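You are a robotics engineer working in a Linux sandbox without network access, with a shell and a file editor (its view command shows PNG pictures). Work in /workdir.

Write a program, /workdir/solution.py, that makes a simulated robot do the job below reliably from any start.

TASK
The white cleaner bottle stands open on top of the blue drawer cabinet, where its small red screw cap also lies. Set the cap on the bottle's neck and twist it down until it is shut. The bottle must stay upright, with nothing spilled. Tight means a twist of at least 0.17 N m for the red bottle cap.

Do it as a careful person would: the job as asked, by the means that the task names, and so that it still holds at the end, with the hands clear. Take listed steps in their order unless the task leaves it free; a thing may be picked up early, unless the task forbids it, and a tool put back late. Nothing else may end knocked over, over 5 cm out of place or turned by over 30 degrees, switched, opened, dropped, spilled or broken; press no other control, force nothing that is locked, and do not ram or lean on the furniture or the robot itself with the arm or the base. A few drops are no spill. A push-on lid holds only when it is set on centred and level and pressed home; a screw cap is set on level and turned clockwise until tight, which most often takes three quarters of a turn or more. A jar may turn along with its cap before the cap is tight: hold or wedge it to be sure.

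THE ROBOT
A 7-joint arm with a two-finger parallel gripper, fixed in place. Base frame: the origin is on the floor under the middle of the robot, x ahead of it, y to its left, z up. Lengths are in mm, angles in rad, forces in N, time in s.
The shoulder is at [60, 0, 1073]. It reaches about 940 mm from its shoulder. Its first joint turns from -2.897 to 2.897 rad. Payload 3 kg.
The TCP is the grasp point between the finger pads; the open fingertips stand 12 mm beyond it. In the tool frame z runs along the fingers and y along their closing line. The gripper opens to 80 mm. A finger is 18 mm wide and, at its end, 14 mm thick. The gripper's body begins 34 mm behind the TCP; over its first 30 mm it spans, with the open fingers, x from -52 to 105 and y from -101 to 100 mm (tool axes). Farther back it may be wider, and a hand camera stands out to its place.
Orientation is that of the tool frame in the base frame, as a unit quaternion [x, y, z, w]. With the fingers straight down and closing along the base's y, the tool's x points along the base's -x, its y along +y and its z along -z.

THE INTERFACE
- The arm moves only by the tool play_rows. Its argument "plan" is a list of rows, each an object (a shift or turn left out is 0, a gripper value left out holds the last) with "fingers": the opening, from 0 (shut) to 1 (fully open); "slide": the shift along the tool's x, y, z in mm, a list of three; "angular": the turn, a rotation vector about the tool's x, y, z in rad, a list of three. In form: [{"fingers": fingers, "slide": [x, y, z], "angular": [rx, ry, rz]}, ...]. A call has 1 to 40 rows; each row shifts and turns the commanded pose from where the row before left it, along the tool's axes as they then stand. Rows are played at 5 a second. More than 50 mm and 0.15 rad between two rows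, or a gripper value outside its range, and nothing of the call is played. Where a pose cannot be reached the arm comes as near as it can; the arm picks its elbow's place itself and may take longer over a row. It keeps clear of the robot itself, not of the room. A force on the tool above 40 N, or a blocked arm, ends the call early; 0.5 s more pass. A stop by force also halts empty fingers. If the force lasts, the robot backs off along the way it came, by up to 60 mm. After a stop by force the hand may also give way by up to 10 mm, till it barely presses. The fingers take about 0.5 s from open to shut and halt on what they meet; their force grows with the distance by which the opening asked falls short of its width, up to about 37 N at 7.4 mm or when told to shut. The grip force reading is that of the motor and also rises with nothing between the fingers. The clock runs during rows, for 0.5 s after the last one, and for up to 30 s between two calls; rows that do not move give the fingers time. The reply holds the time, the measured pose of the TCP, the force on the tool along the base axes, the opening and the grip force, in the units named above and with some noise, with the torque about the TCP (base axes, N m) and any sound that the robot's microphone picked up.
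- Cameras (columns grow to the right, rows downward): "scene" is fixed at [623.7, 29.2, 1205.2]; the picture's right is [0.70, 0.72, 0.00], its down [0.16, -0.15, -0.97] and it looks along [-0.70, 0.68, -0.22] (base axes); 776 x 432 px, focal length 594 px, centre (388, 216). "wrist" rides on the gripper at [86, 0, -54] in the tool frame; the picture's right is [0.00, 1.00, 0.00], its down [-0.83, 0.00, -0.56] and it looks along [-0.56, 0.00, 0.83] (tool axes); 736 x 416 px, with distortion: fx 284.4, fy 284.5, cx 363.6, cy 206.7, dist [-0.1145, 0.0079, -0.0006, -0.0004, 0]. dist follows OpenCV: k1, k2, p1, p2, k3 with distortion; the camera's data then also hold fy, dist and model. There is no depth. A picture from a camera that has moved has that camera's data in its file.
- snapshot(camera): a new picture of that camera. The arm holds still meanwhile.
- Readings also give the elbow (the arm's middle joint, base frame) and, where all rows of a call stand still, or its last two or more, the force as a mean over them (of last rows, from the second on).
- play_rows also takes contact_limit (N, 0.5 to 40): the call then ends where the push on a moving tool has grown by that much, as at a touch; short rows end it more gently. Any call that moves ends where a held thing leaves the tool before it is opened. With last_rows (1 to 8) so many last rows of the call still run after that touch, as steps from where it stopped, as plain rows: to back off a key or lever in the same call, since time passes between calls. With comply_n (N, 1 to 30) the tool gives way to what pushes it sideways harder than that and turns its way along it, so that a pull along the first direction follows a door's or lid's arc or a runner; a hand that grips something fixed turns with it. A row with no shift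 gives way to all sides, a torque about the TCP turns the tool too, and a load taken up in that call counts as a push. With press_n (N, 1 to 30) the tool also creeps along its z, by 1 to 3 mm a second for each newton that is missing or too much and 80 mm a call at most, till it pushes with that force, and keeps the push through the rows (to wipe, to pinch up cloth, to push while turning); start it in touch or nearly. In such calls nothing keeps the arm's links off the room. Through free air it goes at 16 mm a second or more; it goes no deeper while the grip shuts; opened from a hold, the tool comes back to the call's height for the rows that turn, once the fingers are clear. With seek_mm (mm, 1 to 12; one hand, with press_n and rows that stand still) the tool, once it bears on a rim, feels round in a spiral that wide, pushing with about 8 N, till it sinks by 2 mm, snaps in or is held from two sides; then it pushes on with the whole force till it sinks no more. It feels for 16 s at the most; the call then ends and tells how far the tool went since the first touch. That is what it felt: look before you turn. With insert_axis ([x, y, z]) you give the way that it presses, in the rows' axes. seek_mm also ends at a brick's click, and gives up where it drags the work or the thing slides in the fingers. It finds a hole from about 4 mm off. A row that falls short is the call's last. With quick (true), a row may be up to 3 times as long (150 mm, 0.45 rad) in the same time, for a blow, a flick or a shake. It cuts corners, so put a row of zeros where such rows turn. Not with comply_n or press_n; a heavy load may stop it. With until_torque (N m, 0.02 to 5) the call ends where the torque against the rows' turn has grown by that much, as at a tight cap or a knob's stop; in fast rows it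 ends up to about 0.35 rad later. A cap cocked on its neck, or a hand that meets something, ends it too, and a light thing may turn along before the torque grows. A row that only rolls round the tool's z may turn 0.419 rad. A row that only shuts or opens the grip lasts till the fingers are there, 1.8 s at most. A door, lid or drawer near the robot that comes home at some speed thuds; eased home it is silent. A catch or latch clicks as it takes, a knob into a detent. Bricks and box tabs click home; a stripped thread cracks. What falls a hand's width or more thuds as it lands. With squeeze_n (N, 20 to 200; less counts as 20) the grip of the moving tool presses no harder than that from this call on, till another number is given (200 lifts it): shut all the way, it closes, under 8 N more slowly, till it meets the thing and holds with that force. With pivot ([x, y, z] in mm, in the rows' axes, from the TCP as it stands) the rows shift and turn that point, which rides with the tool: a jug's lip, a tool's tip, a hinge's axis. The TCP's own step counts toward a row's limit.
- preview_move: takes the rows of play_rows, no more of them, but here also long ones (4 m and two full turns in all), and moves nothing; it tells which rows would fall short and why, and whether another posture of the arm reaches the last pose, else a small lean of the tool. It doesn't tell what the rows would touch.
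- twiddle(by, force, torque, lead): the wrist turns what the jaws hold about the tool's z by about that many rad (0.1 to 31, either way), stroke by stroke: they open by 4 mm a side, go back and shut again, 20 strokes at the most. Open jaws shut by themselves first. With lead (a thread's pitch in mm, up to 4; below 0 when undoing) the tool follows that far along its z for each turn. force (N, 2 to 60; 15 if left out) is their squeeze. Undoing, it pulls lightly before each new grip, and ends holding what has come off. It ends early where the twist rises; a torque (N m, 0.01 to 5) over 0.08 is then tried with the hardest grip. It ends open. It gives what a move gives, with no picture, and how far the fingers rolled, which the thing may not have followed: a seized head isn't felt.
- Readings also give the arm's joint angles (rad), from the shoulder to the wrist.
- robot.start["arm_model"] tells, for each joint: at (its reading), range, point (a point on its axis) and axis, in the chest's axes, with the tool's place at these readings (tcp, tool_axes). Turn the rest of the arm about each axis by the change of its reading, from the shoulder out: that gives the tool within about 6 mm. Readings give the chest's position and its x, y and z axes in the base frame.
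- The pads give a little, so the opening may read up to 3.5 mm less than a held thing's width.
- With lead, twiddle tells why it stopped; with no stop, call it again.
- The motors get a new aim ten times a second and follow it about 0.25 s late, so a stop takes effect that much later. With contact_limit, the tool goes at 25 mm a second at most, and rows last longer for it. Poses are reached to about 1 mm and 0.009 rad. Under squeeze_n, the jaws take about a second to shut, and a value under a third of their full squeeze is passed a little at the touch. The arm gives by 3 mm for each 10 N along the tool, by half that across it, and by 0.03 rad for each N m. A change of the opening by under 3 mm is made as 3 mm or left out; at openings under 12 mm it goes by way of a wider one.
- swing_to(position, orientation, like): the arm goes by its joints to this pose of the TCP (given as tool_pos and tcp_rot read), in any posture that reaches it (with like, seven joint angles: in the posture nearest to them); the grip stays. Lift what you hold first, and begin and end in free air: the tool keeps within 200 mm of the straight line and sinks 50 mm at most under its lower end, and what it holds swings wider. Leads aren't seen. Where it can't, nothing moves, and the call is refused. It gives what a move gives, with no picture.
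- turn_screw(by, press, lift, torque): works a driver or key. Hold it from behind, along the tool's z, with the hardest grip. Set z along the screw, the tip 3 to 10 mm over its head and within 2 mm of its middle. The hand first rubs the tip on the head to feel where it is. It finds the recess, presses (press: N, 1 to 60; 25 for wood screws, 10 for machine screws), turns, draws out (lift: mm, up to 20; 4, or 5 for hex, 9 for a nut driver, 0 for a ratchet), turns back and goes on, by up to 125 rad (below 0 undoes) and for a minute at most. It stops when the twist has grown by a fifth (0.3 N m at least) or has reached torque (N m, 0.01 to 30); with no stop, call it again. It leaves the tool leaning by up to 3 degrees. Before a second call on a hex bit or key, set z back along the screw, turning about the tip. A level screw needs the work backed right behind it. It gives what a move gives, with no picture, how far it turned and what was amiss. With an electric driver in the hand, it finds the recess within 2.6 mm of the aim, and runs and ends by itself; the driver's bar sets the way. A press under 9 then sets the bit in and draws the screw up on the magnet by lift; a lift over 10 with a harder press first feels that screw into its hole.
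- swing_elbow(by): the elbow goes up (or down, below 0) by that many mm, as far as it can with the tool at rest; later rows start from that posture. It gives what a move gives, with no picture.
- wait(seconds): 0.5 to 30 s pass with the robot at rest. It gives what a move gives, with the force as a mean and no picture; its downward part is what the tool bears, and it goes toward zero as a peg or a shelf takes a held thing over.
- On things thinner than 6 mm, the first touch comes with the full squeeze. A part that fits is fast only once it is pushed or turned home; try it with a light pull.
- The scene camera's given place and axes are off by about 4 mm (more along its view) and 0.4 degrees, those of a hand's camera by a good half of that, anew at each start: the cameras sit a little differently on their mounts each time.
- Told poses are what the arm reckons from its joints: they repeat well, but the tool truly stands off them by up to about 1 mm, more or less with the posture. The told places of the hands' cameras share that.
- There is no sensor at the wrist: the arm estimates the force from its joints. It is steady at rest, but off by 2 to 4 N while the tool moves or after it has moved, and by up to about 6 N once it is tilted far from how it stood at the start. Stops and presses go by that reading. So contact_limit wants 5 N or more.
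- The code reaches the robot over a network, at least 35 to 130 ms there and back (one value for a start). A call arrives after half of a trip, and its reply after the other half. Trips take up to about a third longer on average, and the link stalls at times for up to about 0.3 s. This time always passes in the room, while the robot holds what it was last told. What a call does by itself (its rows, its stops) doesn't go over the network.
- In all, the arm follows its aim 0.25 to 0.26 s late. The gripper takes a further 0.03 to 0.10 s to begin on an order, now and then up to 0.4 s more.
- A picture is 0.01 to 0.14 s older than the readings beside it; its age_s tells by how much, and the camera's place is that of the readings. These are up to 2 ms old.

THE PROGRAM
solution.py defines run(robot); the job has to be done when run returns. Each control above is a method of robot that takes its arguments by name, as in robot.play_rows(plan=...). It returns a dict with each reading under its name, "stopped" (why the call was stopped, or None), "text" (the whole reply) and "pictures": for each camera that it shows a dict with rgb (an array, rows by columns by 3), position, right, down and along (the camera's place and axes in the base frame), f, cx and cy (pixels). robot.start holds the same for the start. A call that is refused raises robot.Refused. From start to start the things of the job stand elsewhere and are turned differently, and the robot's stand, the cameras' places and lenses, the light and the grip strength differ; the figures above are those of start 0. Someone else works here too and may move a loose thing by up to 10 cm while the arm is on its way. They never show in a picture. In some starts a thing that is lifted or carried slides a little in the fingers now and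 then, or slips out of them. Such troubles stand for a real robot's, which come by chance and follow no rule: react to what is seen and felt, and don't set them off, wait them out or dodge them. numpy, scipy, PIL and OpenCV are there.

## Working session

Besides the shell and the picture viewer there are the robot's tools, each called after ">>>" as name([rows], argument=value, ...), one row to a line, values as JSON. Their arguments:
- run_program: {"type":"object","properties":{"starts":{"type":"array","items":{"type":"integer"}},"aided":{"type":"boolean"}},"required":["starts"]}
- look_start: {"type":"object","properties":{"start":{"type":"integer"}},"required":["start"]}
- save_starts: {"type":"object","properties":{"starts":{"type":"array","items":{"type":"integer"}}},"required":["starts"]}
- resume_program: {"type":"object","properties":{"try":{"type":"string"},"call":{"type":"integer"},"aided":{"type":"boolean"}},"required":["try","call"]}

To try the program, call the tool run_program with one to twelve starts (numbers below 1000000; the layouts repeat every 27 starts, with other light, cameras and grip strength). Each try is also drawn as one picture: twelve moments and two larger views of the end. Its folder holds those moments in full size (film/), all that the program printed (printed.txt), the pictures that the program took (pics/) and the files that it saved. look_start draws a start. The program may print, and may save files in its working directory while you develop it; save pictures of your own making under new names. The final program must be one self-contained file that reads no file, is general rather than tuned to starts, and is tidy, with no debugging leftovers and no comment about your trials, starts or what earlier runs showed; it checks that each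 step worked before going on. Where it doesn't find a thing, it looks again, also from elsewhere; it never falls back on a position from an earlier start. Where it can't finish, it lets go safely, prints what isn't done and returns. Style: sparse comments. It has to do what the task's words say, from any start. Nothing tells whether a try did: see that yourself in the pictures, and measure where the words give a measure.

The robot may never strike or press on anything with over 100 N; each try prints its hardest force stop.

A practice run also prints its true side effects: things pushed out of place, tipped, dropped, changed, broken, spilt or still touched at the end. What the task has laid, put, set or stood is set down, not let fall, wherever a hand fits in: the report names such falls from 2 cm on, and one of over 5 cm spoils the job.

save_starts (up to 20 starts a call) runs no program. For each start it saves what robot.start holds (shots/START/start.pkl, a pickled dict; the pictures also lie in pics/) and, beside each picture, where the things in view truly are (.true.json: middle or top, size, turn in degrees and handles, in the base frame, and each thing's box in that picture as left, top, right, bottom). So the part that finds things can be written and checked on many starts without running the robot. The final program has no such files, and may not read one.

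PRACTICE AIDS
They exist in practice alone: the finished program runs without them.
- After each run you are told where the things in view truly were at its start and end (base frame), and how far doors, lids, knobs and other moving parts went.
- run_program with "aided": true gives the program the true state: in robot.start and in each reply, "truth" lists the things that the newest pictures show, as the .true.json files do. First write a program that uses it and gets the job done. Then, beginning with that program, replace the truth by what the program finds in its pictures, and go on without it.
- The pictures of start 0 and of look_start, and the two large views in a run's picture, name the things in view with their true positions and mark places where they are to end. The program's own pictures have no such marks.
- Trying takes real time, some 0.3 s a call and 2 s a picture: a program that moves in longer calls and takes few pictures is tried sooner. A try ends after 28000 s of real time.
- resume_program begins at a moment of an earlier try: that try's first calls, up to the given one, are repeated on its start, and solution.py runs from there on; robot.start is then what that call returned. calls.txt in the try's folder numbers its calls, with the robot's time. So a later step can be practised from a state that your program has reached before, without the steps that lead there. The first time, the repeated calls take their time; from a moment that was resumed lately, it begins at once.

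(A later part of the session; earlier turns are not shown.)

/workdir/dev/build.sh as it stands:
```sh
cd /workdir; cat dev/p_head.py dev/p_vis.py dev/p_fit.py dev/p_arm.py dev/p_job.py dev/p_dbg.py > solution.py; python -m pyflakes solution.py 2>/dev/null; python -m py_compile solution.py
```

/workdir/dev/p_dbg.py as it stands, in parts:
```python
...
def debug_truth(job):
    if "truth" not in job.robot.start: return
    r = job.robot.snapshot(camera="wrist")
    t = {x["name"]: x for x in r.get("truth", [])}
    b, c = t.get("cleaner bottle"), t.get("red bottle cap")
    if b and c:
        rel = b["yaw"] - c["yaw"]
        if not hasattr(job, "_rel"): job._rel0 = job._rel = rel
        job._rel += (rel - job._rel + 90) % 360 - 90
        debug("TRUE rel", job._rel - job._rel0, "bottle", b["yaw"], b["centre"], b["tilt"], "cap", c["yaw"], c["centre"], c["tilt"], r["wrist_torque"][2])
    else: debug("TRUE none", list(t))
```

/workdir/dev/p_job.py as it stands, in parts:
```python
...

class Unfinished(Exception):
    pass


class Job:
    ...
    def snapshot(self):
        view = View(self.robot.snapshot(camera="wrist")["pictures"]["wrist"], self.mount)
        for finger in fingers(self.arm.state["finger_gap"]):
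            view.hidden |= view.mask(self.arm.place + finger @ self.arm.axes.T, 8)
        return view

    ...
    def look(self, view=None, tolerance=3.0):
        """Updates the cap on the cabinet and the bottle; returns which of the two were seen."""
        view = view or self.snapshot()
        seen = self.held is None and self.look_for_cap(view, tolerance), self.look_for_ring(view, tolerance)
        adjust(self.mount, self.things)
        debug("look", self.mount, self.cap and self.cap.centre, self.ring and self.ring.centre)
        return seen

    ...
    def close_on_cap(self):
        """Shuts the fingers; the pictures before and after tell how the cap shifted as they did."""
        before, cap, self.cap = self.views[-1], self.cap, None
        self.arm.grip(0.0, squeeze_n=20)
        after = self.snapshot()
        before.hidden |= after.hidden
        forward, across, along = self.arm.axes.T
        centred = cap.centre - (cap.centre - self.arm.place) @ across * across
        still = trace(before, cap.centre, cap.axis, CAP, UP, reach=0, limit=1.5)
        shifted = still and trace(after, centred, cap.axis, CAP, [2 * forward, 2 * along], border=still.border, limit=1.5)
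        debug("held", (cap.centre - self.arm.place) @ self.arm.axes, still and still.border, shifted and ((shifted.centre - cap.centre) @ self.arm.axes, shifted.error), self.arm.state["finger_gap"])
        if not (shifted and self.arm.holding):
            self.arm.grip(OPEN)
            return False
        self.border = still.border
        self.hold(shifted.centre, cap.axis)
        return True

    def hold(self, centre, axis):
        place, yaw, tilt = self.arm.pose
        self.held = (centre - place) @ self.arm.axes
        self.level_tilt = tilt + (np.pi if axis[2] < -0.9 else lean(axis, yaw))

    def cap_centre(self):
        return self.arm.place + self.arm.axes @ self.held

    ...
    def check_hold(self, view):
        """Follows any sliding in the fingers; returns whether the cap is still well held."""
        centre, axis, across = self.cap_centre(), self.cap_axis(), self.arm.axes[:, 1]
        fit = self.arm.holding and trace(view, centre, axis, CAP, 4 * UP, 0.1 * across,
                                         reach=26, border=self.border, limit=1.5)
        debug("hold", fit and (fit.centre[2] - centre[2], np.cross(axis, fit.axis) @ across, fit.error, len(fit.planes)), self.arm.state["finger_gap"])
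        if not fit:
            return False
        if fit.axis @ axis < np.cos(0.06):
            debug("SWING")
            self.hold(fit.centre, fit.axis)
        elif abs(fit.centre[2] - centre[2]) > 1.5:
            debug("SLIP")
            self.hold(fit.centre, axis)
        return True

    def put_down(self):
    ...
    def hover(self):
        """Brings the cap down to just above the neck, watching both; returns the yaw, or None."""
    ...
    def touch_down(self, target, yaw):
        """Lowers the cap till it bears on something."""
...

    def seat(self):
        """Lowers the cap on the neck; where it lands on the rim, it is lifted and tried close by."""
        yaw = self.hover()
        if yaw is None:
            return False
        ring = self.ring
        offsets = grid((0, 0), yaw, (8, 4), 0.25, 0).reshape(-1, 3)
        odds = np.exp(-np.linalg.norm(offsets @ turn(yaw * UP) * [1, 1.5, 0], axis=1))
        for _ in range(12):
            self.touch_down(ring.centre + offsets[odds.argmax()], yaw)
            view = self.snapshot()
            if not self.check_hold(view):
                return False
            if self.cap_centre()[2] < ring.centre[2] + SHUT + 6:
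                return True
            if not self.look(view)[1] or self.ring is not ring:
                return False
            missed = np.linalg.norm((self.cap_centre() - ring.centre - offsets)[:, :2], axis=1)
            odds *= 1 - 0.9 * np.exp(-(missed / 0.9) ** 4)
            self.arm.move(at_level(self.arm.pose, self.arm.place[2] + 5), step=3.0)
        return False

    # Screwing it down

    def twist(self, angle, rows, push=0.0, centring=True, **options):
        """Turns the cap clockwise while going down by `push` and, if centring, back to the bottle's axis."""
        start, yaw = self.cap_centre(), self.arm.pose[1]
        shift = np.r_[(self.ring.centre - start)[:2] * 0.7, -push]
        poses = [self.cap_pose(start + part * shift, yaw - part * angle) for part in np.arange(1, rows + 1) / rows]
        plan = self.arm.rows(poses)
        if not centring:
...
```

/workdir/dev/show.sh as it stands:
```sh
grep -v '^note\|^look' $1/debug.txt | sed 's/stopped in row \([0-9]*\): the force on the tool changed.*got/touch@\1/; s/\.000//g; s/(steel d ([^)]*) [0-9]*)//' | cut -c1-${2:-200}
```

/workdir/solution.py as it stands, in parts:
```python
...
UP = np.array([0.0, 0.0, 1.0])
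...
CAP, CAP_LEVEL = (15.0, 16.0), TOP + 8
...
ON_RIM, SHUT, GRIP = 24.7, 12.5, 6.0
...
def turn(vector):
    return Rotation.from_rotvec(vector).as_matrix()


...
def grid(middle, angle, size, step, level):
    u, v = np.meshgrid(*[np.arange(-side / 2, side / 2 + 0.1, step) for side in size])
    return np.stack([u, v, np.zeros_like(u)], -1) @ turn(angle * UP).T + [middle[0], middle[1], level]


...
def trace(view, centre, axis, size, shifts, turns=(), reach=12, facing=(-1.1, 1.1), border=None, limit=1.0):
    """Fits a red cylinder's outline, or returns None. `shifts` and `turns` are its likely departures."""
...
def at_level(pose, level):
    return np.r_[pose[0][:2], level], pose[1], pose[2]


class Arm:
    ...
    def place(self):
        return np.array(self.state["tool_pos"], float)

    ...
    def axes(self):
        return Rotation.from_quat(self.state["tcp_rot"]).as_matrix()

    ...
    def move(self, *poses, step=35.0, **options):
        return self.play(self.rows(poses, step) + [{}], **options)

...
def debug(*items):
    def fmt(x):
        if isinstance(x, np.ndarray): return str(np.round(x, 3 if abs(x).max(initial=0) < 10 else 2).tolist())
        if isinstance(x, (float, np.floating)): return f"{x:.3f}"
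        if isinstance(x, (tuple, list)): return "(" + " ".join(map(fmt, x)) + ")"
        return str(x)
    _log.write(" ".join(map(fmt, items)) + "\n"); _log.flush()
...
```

```bash
cd /workdir; sed -i 's/, c\["tilt"\], r\["wrist_torque"\]\[2\])/, c["tilt"])/' dev/p_dbg.py; python dev/sum.py 023 | grep -o '^_*start.*Traceback\|^.*start[0-9]* .*' | cut -c1-250 | grep -v File; for s in 5 9 14; do echo == $s; sh dev/show.sh runs/023_start$s 200 | grep -v '^settle\|^hollow\|^STOP\|^dish' | sed -n '/^option/,$p' | head -48; done
```

```text
start5 G s w t23 t23 t23 t23 t23 t23 t23 t23 t23 t23 t23 t23 P [C@153s>414,705 t0] G s t24 t24 t24 t24 t14 Traceback (most recent call last):
start9 G t25 t25 t25 t25 t25 t25 t25 t25 t25 t25 t15 Traceback (most recent call last):
start10 G t15 Traceback (most recent call last):
start11 G s t15 Traceback (most recent call last):
start13 G t15 Traceback (most recent call last):
start14 G t24 t24 t24 t24 t24 t24 t24 t24 t15 Traceback (most recent call last):
== 5
option 22.607 ([155.97, 719.03, 816.8] 3.180 -0.436) 20.205
PIC 22.600 ([156.2, 718.9, 1000.3] 3.175 -0.444) 1.703 ((cleaner (233 717 874) 0) (red bot (155 720 808) 0) )
PIC 29.100 ([156.4, 718.8, 860.7] 3.181 -0.435) 1.799 ((cleaner (233 717 874) 0) (red bot (155 720 808) 0) )
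PIC 31.900 ([155.7, 719.7, 817.3] 3.181 -0.427) 1.831 ((cleaner (233 717 874) 0) (red bot (155 720 808) 0) )
PIC 33.900 ([155.8, 719.7, 817.5] 3.181 -0.427) 1.831 ((cleaner (233 717 874) 0) (red bot (155 721 808) 0) )
held [4.077, -0.266, 9.605] 0.104 ([0.009, 0.266, -0.575] 0.508) 28.600
PIC 43 ([234.8, 716.5, 999.6] 5.616 -0.433) -1.215 ((cleaner (233 717 874) 0) (red bot (237 716 989) 3) )
hold (-2.666 -0.060 0.680 35) 28.600
SLIP
PIC 44.300 ([233.6, 716.8, 986.0] 5.624 -0.423) -1.220 ((cleaner (233 717 874) 0) (red bot (236 716 975) 3) )
hold (-0.351 -0.063 0.691 34) 28.600
SWING
PIC 45.600 ([233.6, 717.6, 974.0] 5.626 -0.363) -1.182 ((cleaner (233 717 874) 0) (red bot (237 716 964) 1) )
hold (0.091 -0.013 0.717 32) 28.600
touch [0.0, 0.0, 0.0] [-0.59, 0.27, 23.19] (-0.100 -0.100 -1.300) touch@6
PIC 55.200 ([232.9, 717.4, 966.6] 5.629 -0.362) -1.185 ((cleaner (233 717 874) 0) (red bot (236 717 956) 1) )
hold (0.200 0.002 0.820 33) 28.600
touch [0.395, -0.306, 0.0] [0.31, 0.64, 23.22] (-0.100 1.100 0.300) touch@6
PIC 61.400 ([233.8, 717.8, 966.6] 5.629 -0.359) -1.185 ((cleaner (233 717 874) 0) (red bot (237 717 956) 1) )
hold (0.215 0.003 0.813 33) 28.600
touch [0.242, -0.504, 0.0] [-0.12, 0.22, 23.3] (-0.300 0 1.200) touch@6
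PIC 69.200 ([233.5, 717.4, 966.7] 5.632 -0.368) -1.189 ((cleaner (233 717 874) 0) (red bot (236 716 956) 1) )
hold (0.015 0.003 0.980 35) 28.600
touch [0.44, -0.657, 0.0] [0.59, -0.27, 23.2] (-0.200 -0.400 -0.900) touch@6
PIC 77 ([234.2, 716.9, 966.6] 5.629 -0.368) -1.189 ((cleaner (233 717 874) 0) (red bot (237 716 956) 0) )
hold (0.159 0.004 0.921 33) 28.600
touch [-0.415, -0.944, 0.0] [-0.4, -0.87, 22.9] (0.600 -0.400 0.800) touch@7
PIC 83.300 ([233.2, 716.3, 966.3] 5.621 -0.367) -1.178 ((cleaner (233 717 874) 0) (red bot (236 715 956) 0) )
hold (0.614 0.001 0.923 32) 28.600
touch [0.88, -1.314, 0.0] [0.48, -1.43, 23.2] (-1.200 0.600 -0.100) touch@6
PIC 88.100 ([234.0, 715.7, 966.6] 5.628 -0.365) -1.185 ((cleaner (233 717 874) 0) (red bot (237 715 956) 1) )
hold (0.032 -0.001 0.943 32) 28.600
touch [-0.88, 1.314, 0.0] [-1.12, 0.96, 23.2] (0.800 0.400 -0.200) touch@6
PIC 92.700 ([232.4, 718.1, 966.6] 5.620 -0.365) -1.173 ((cleaner (233 717 874) 0) (red bot (235 717 956) 1) )
hold (0.226 0 0.917 30) 28.600
touch [1.537, -0.874, 0.0] [1.28, -1.15, 22.87] (-0.100 1.200 0.300) touch@6
PIC 103.700 ([234.8, 716.0, 966.3] 5.620 -0.365) -1.176 ((cleaner (233 717 874) 0) (red bot (238 715 956) 1) )
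hold (0.569 0 0.941 33) 28.600
touch [1.601, 0.025, 0.0] [1.65, 0.55, 22.97] (0.500 0 0.500) touch@6
PIC 108.400 ([235.2, 717.8, 966.4] 5.628 -0.362) -1.180 ((cleaner (233 717 874) 0) (red bot (238 717 956) 1) )
hold (0.458 -0.001 0.739 31) 28.600
touch [-1.556, -0.376, 0.0] [-2.03, -0.09, 23.07] (0.500 0.200 0.800) touch@7
PIC 115 ([231.5, 717.1, 966.5] 5.620 -0.364) -1.171 ((cleaner (233 717 874) 0) (red bot (235 716 956) 1) )
hold (0.127 -0.002 0.968 33) 28.600
touch [-0.025, 1.601, 0.0] [0.3, 1.73, 22.87] (0.900 1.400 1.100) touch@7
PIC 120.100 ([233.9, 718.9, 966.3] 5.627 -0.369) -1.180 ((cleaner (233 717 874) 0) (red bot (237 718 956) 0) )
hold (0.384 -0.002 0.777 32) 28.600
touch [-0.969, 2.015, 0.0] [-0.58, 1.51, 23.08] (-0.200 1.200 0.600) touch@6
== 9
option 11.991 ([99.56, 743.47, 814.97] 4.559 -0.140) 32.392
PIC 31.200 ([99.3, 742.7, 1000.6] 4.561 -0.140) -0.241 ((cleaner (287 745 874) 0) (red bot (100 743 808) 0) )
PIC 38 ([99.6, 744.3, 859.6] 4.561 -0.140) -0.295 ((cleaner (287 745 874) 0) (red bot (100 743 808) 0) )
PIC 40.800 ([99.6, 743.6, 815.0] 4.561 -0.139) -0.314 ((cleaner (287 745 874) 0) (red bot (100 743 808) 0) )
PIC 42.600 ([99.5, 743.5, 815.1] 4.561 -0.140) -0.314 ((cleaner (287 745 874) 0) (red bot (99 743 808) 0) )
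held [0.985, 0.082, 6.968] 0.352 ([0.726, -0.082, -0.83] 0.801) 28.800
PIC 49 ([286.3, 746.4, 1000.9] 5.564 -0.136) -1.401 ((cleaner (287 745 874) 0) (red bot (285 747 994) 0) )
hold (0.962 0.028 0.248 29) 28.800
PIC 50.800 ([285.5, 746.5, 980.4] 5.573 -0.137) -1.417 ((cleaner (287 745 874) 0) (red bot (285 746 973) 0) )
hold (0.305 0.022 0.271 30) 28.800
PIC 52.200 ([286.4, 745.1, 968.5] 5.565 -0.146) -1.424 ((cleaner (287 745 874) 0) (red bot (285 745 962) 1) )
hold (0.567 0.016 0.275 30) 28.800
touch [0.0, 0.0, 0.0] [1.01, 0.12, 25.42] (1.100 -0.300 -0.600) touch@5
PIC 56.900 ([287.2, 746.0, 963.3] 5.573 -0.146) -1.433 ((cleaner (287 745 874) 0) (red bot (286 746 956) 1) )
hold (0.162 0.032 0.279 32) 28.800
touch [0.0, 0.0, 0.0] [-0.47, 0.21, 25.14] (-0.700 2.100 0.300) touch@6
PIC 67.900 ([285.7, 746.1, 963.0] 5.571 -0.145) -1.424 ((cleaner (287 745 874) 0) (red bot (285 746 956) 0) )
hold (0.542 0.029 0.316 30) 28.800
touch [0.213, -0.517, 0.0] [1.06, -0.23, 25.03] (0.800 0.600 0.600) touch@6
PIC 72.600 ([287.2, 745.7, 962.9] 5.560 -0.136) -1.410 ((cleaner (287 745 874) 0) (red bot (286 746 956) 0) )
hold (0.526 0.032 0.255 29) 28.800
touch [0.049, -0.705, 0.0] [0.56, -0.79, 25.21] (0.800 1.900 0.700) touch@5
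PIC 77 ([286.7, 745.1, 963.1] 5.571 -0.143) -1.422 ((cleaner (287 745 874) 0) (red bot (286 745 956) 0) )
hold (0.195 0.027 0.269 32) 28.800
touch [-0.968, 1.173, 0.0] [-0.74, 2.0, 25.11] (-0.100 1.200 0.200) touch@5
PIC 83.200 ([285.4, 747.9, 963.0] 5.564 -0.141) -1.407 ((cleaner (287 745 874) 0) (red bot (285 748 956) 0) )
hold (0.143 0.032 0.266 32) 28.800
touch [0.279, 1.083, 0.0] [0.36, 0.98, 25.12] (-0.200 0.800 -0.900) touch@5
PIC 87.600 ([286.5, 746.9, 963.0] 5.564 -0.141) -1.407 ((cleaner (287 745 874) 0) (red bot (286 747 956) 0) )
hold (0.236 0.029 0.294 32) 28.800
touch [-1.296, 0.796, 0.0] [-0.63, 0.68, 25.12] (0.900 1.300 -0.800) touch@6
PIC 92.300 ([285.5, 746.6, 963.0] 5.572 -0.141) -1.410 ((cleaner (287 745 874) 0) (red bot (285 747 956) 0) )
hold (0.667 0.039 0.251 32) 28.800
touch [-0.656, -0.754, 0.0] [0.27, -0.34, 24.99] (1.400 1.800 -0.700) touch@6
PIC 103.200 ([286.4, 745.6, 962.9] 5.571 -0.142) -1.407 ((cleaner (287 745 874) 0) (red bot (286 746 956) 0) )
hold (0.721 0.034 0.293 32) 28.800
touch [-0.82, -0.943, 0.0] [-0.22, -0.83, 24.97] (1.100 1 1.100) touch@5
PIC 114 ([285.9, 745.1, 962.9] 5.571 -0.142) -1.401 ((cleaner (287 745 874) 0) (red bot (285 745 956) 0) )
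hold (0.567 0.037 0.283 32) 28.800
touch [-1.599, 0.066, 0.0] [-1.2, 0.26, 24.78] (1.200 -1 -0.900) touch@6
PIC 118.400 ([284.9, 746.2, 962.7] 5.566 -0.141) -1.391 ((cleaner (287 745 874) 0) (red bot (284 746 956) 0) )
hold (0.772 0.040 0.321 32) 28.800
touch [1.509, -1.313, 0.0] [2.1, -0.75, 15.36] (0.700 0.200 0.400) touch@10
PIC 130.300 ([288.2, 745.2, 953.3] 5.566 -0.141) -1.395 ((cleaner (287 745 874) 0) (red bot (287 745 946) 0) )
hold (0.542 0.032 0.394 30) 28.800
== 14
option 17.738 ([152.05, 670.44, 815.76] 3.076 -0.244) 20.557
PIC 23.500 ([151.9, 670.2, 1000.7] 3.073 -0.241) 1.524 ((cleaner (241 650 874) 0) (red bot (153 670 808) 0) )
PIC 30.200 ([152.9, 669.8, 858.5] 3.082 -0.249) 1.525 ((cleaner (241 650 874) 0) (red bot (153 670 808) 0) )
PIC 33 ([152.1, 670.9, 816.2] 3.073 -0.245) 1.539 ((cleaner (241 650 874) 0) (red bot (153 670 808) 0) )
PIC 34.700 ([152.1, 670.9, 816.3] 3.073 -0.245) 1.539 ((cleaner (241 650 874) 0) (red bot (153 671 808) 0) )
held [1.905, -0.295, 8.075] 0.297 ([0.035, 0.295, -0.228] 0.414) 28.900
PIC 43.300 ([240.3, 650.4, 1000.1] 5.586 -0.244) -1.356 ((cleaner (241 650 874) 0) (red bot (239 651 992) 0) )
hold (1.016 0.021 0.193 33) 28.900
PIC 44.700 ([240.1, 650.3, 982.2] 5.597 -0.245) -1.374 ((cleaner (241 650 874) 0) (red bot (239 651 974) 0) )
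hold (0.991 0.022 0.193 33) 28.900
PIC 46.100 ([239.9, 650.3, 970.2] 5.586 -0.242) -1.370 ((cleaner (241 650 874) 0) (red bot (239 651 962) 0) )
hold (1.381 0.015 0.214 33) 28.900
touch [0.0, 0.0, 0.0] [0.22, 0.22, 24.17] (0.700 -0.800 1.100) touch@5
PIC 51 ([240.8, 650.7, 964.0] 5.588 -0.253) -1.382 ((cleaner (241 650 874) 0) (red bot (240 652 956) 1) )
hold (1.441 0.025 0.261 32) 28.900
touch [-0.77, 0.638, 0.0] [-1.14, 1.09, 24.22] (1.300 -0.600 0.600) touch@6
PIC 62.400 ([239.4, 651.7, 964.1] 5.595 -0.242) -1.374 ((cleaner (241 650 874) 0) (red bot (239 652 956) 0) )
hold (1.314 0.027 0.271 33) 28.900
touch [0.611, -0.83, 0.0] [0.83, -0.79, 24.17] (-0.100 -1.100 1) touch@6
PIC 70.400 ([241.4, 649.8, 964.1] 5.595 -0.249) -1.375 ((cleaner (241 650 874) 0) (red bot (240 651 956) 0) )
hold (1.223 0.032 0.258 33) 28.900
touch [-0.704, -0.066, 0.0] [-0.3, -0.01, 24.1] (-0.200 -0.900 1.200) touch@6
PIC 75.300 ([240.2, 650.6, 964.0] 5.593 -0.238) -1.363 ((cleaner (241 650 874) 0) (red bot (239 651 956) 1) )
hold (1.357 0.031 0.251 33) 28.900
touch [-0.253, -1.089, 0.0] [0.08, -1.03, 23.87] (-1.100 -2.500 0.400) touch@6
PIC 81.600 ([240.6, 649.5, 963.8] 5.585 -0.247) -1.365 ((cleaner (241 650 874) 0) (red bot (240 650 956) 1) )
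hold (1.314 0.029 0.189 33) 28.900
touch [0.06, 1.249, 0.0] [0.67, 1.29, 23.79] (0.600 -2.200 1.200) touch@6
PIC 92.800 ([241.2, 651.9, 963.7] 5.595 -0.242) -1.361 ((cleaner (241 650 874) 0) (red bot (240 653 956) 1) )
hold (1.286 0.030 0.218 33) 28.900
touch [-1.408, -0.133, 0.0] [-1.5, -0.12, 24.11] (1 -1.700 1.500) touch@6
PIC 104.100 ([239.0, 650.5, 964.0] 5.594 -0.239) -1.351 ((cleaner (241 650 874) 0) (red bot (238 651 956) 1) )
hold (1.035 0.029 0.232 33) 28.900
touch [1.408, 0.133, 0.0] [1.24, 0.31, 24.12] (0.700 -3.700 1.500) touch@5
PIC 108.700 ([241.8, 650.9, 964.0] 5.584 -0.247) -1.353 ((cleaner (241 650 874) 0) (red bot (241 652 956) 0) )
hold (1.178 0.028 0.221 33) 28.900
touch [1.859, -0.89, 0.0] [2.35, -0.4, 14.73] (0.900 -1.200 1.600) touch@10
PIC 116 ([242.9, 650.2, 954.6] 5.593 -0.245) -1.360 ((cleaner (242 651 874) 0) (red bot (242 651 947) 0) )
hold (1.342 0.030 0.239 33) 28.900
```

```bash
cd /workdir; grep -l seek_mm dev/*.py runs/*/solution.py | head; python - <<'EOF'
s=open('dev/p_job.py').read()

s=s.replace('''        forward, across, along = self.arm.axes.T
        centred = cap.centre - (cap.centre - self.arm.place) @ across * across
        still = trace(before, cap.centre, cap.axis, CAP, UP, reach=0, limit=1.5)
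        shifted = still and trace(after, centred, cap.axis, CAP, [2 * forward, 2 * along], border=still.border, limit=1.5)
''','''        across = self.arm.axes[:, 1]
        centred = cap.centre - (cap.centre - self.arm.place) @ across * across
        still = trace(before, cap.centre, cap.axis, CAP, UP, reach=0, limit=1.5)
        shifted = still and trace(after, centred, cap.axis, CAP, np.cross(across, UP), border=still.border, limit=1.5)
''')

s=s.replace('''        if fit.axis @ axis < np.cos(0.06):
            debug("SWING")
            self.hold(fit.centre, fit.axis)
        elif abs(fit.centre[2] - centre[2]) > 1.5:
            debug("SLIP")
            self.hold(fit.centre, axis)
        return True
''','''        if fit.axis @ axis < np.cos(0.06): debug("SWING")
        if abs(fit.centre[2] - centre[2]) > 1.5: debug("SLIP")
        self.hold(fit.centre, fit.axis if fit.axis @ axis < np.cos(0.06) else axis)
        return True
''')

old=s[s.index('    def seat(self):'):s.index('    # Screwing it down')]
new='''    def seat(self):
        """Lowers the cap on the neck; where it lands on the rim, it is lifted and tried close by."""
        yaw = self.hover()
        if yaw is None:
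            return False
        ring, search = self.ring, NeckSearch(yaw)
        for _ in range(14):
            self.touch_down(ring.centre + search.aim(), yaw)
            view = self.snapshot()
            if not self.check_hold(view):
                return False
            if self.cap_centre()[2] < ring.centre[2] + SHUT + 6:
                return True
            if not self.look(view)[1] or self.ring is not ring:
                return False
            search.missed(self.cap_centre() - ring.centre, view.told_place - self.cap_centre())
            self.arm.move(at_level(self.arm.pose, self.arm.place[2] + 5), step=3.0)
        return False

'''
s=s.replace(old,new)

s=s.replace('''class Unfinished(Exception):''','''class NeckSearch:
    """The odds of where, about its reckoned place, the cap will drop on the neck."""

    def __init__(self, yaw):
        self.offsets = grid((0, 0), yaw, (12, 5), 0.25, 0).reshape(-1, 3)
        self.along, across, _ = (self.offsets @ turn(yaw * UP)).T
        self.odds = np.exp(-np.hypot(self.along / 1.5, across / 0.5))
        self.hint = 1.0

    def chances(self, offset):
        return np.exp(-np.sum((self.offsets - offset)[:, :2] ** 2, 1) ** 2)

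    def aim(self):
        return max(self.offsets, key=lambda offset: self.chances(offset) @ (self.odds * self.hint))

    def missed(self, offset, sight):
        """A cap on the rim that seems too low or high is nearer to the camera, or farther, than was thought."""
        self.odds *= 1 - 0.95 * self.chances(offset)
        slope = sight[2] / np.linalg.norm(sight[:2])
        self.hint = 0.03 + np.exp(-((offset[2] - ON_RIM - slope * self.along) / 0.7) ** 2)
        debug("miss", offset, slope, (offset[2] - ON_RIM) / slope)


class Unfinished(Exception):''')
open('dev/p_job.py','w').write(s)
EOF
sh dev/build.sh
```

```text
(no output)
```

>>> run_program(starts=[5,9,10,11,13,14], aided=true)

```text
start 5: the program ran to its end; ended at 423 s after 248 calls; force stops 0; side effects: none; picture: runs/024_start5/film.png
truly, at the start (base frame, mm): cleaner bottle middle [233.0, 717.0, 874.0], turned 64.0 degrees; blue wiping cloth middle [342.0, 532.0, 801.0], its own corners [[216.0, 410.0, 801.0], [455.0, 405.0, 802.0], [462.0, 647.0, 801.0], [223.0, 651.0, 801.0]], 100% lying open
truly, at the end (base frame, mm): cleaner bottle middle [250.0, 713.0, 874.0], turned -46.0 degrees; red bottle cap middle [250.0, 713.0, 944.0], turned 128.0 degrees; steel dish middle [275.0, 820.0, 825.0], turned 0.0 degrees; blue wiping cloth middle [342.0, 532.0, 801.0], its own corners [[216.0, 410.0, 801.0], [455.0, 405.0, 802.0], [462.0, 647.0, 801.0], [223.0, 651.0, 801.0]], 100% lying open
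truly, parts that move: top cabinet drawer slides from 0 (shut) to 420 (open) mm: 0 at the start, 0 to 0 on the way, 0 at the end
The cap is on the bottle and tight.

start 9: the program ran to its end; ended at 272 s after 156 calls; force stops 0; side effects: none; picture: runs/024_start9/film.png
truly, at the start (base frame, mm): cleaner bottle middle [287.0, 745.0, 874.0], turned -122.0 degrees; sponge middle [-140.0, 580.0, 736.0]; job card middle [-320.0, 590.0, 720.0], turned -3.0 degrees
truly, at the end (base frame, mm): cleaner bottle middle [281.0, 740.0, 874.0], turned -160.0 degrees; red bottle cap middle [281.0, 740.0, 944.0], turned 121.0 degrees; steel dish middle [220.0, 843.0, 825.0], turned 0.0 degrees; blue wiping cloth middle [242.0, 482.0, 801.0], its own corners [[116.0, 360.0, 801.0], [355.0, 355.0, 802.0], [362.0, 597.0, 801.0], [123.0, 601.0, 801.0]], 100% lying open
truly, parts that move: top cabinet drawer slides from 0 (shut) to 420 (open) mm: 0 at the start, 0 to 0 on the way, 0 at the end
The cap is on the bottle and tight.

start 10: the program ran to its end; ended at 288 s after 169 calls; force stops 0; side effects: none; picture: runs/024_start10/film.png
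truly, at the start (base frame, mm): cleaner bottle middle [174.0, 719.0, 874.0], turned 135.0 degrees; blue wiping cloth middle [292.0, 482.0, 801.0], its own corners [[166.0, 360.0, 801.0], [405.0, 355.0, 802.0], [412.0, 597.0, 801.0], [173.0, 601.0, 801.0]], 100% lying open
truly, at the end (base frame, mm): cleaner bottle middle [173.0, 712.0, 874.0], turned 78.0 degrees; red bottle cap middle [173.0, 712.0, 944.0], turned 14.0 degrees; steel dish middle [425.0, 770.0, 825.0], turned 0.0 degrees; blue wiping cloth middle [292.0, 482.0, 801.0], its own corners [[166.0, 360.0, 801.0], [405.0, 355.0, 802.0], [412.0, 597.0, 801.0], [173.0, 601.0, 801.0]], 100% lying open; tub lid middle [-90.0, 750.0, 776.0], turned 0.0 degrees
truly, parts that move: top cabinet drawer slides from 0 (shut) to 420 (open) mm: 0 at the start, 0 to 0 on the way, 0 at the end
The cap is on the bottle and tight.

start 11: the program ran to its end; ended at 280 s after 162 calls; force stops 0; side effects: none; picture: runs/024_start11/film.png
truly, at the start (base frame, mm): cleaner bottle middle [107.0, 738.0, 874.0], turned 1.0 degrees; blue wiping cloth middle [342.0, 482.0, 801.0], its own corners [[216.0, 360.0, 801.0], [455.0, 355.0, 802.0], [462.0, 597.0, 801.0], [223.0, 601.0, 801.0]], 100% lying open
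truly, at the end (base frame, mm): cleaner bottle middle [119.0, 729.0, 874.0], turned -39.0 degrees; red bottle cap middle [119.0, 729.0, 944.0], turned 57.0 degrees; tub lid middle [-40.0, 750.0, 776.0], turned 0.0 degrees; steel dish middle [320.0, 866.0, 825.0], turned 0.0 degrees; parts tub middle [-40.0, 750.0, 749.0], turned 0.0 degrees; label printer plug middle [-40.0, 925.0, 753.0], turned 0.0 degrees; sponge middle [-40.0, 580.0, 736.0]
truly, parts that move: print button slides from 0 (shut) to 3 (open) mm: -0 at the start, -0 to -0 on the way, -0 at the end; label printer lid turns from 0 (shut) to 100 (open) degrees: -0 at the start, -0 to -0 on the way, -0 at the end
The cap is on the bottle and tight.

start 13: the program ran to its end; ended at 334 s after 192 calls; force stops 0; side effects: none; picture: runs/024_start13/film.png
truly, at the start (base frame, mm): cleaner bottle middle [205.0, 734.0, 874.0], turned 85.0 degrees; blue wiping cloth middle [292.0, 482.0, 801.0], its own corners [[166.0, 360.0, 801.0], [405.0, 355.0, 802.0], [412.0, 597.0, 801.0], [173.0, 601.0, 801.0]], 100% lying open
truly, at the end (base frame, mm): cleaner bottle middle [213.0, 740.0, 874.0], turned 12.0 degrees; red bottle cap middle [213.0, 740.0, 944.0], turned 163.0 degrees; steel dish middle [426.0, 770.0, 825.0], turned 0.0 degrees; blue wiping cloth middle [292.0, 482.0, 801.0], its own corners [[166.0, 360.0, 801.0], [405.0, 355.0, 802.0], [412.0, 597.0, 801.0], [173.0, 601.0, 801.0]], 100% lying open
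truly, parts that move: top cabinet drawer slides from 0 (shut) to 420 (open) mm: 0 at the start, 0 to 0 on the way, 0 at the end; middle cabinet drawer slides from 0 (shut) to 420 (open) mm: 0 at the start, 0 to 0 on the way, 0 at the end
The cap is on the bottle and tight.

start 14: the program ran to its end; ended at 309 s after 181 calls; force stops 0; side effects: none; picture: runs/024_start14/film.png
truly, at the start (base frame, mm): cleaner bottle middle [241.0, 650.0, 874.0], turned 179.0 degrees; blue wiping cloth middle [242.0, 482.0, 801.0], its own corners [[116.0, 360.0, 801.0], [355.0, 355.0, 802.0], [362.0, 597.0, 801.0], [123.0, 601.0, 801.0]], 100% lying open
truly, at the end (base frame, mm): cleaner bottle middle [224.0, 633.0, 874.0], turned 144.0 degrees; red bottle cap middle [224.0, 633.0, 944.0], turned -154.0 degrees; steel dish middle [273.0, 770.0, 825.0], turned 0.0 degrees; blue wiping cloth middle [242.0, 482.0, 801.0], its own corners [[116.0, 360.0, 801.0], [355.0, 355.0, 802.0], [362.0, 597.0, 801.0], [123.0, 601.0, 801.0]], 100% lying open
truly, parts that move: top cabinet drawer slides from 0 (shut) to 420 (open) mm: 0 at the start, 0 to 0 on the way, 0 at the end
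The cap is on the bottle and tight.
```

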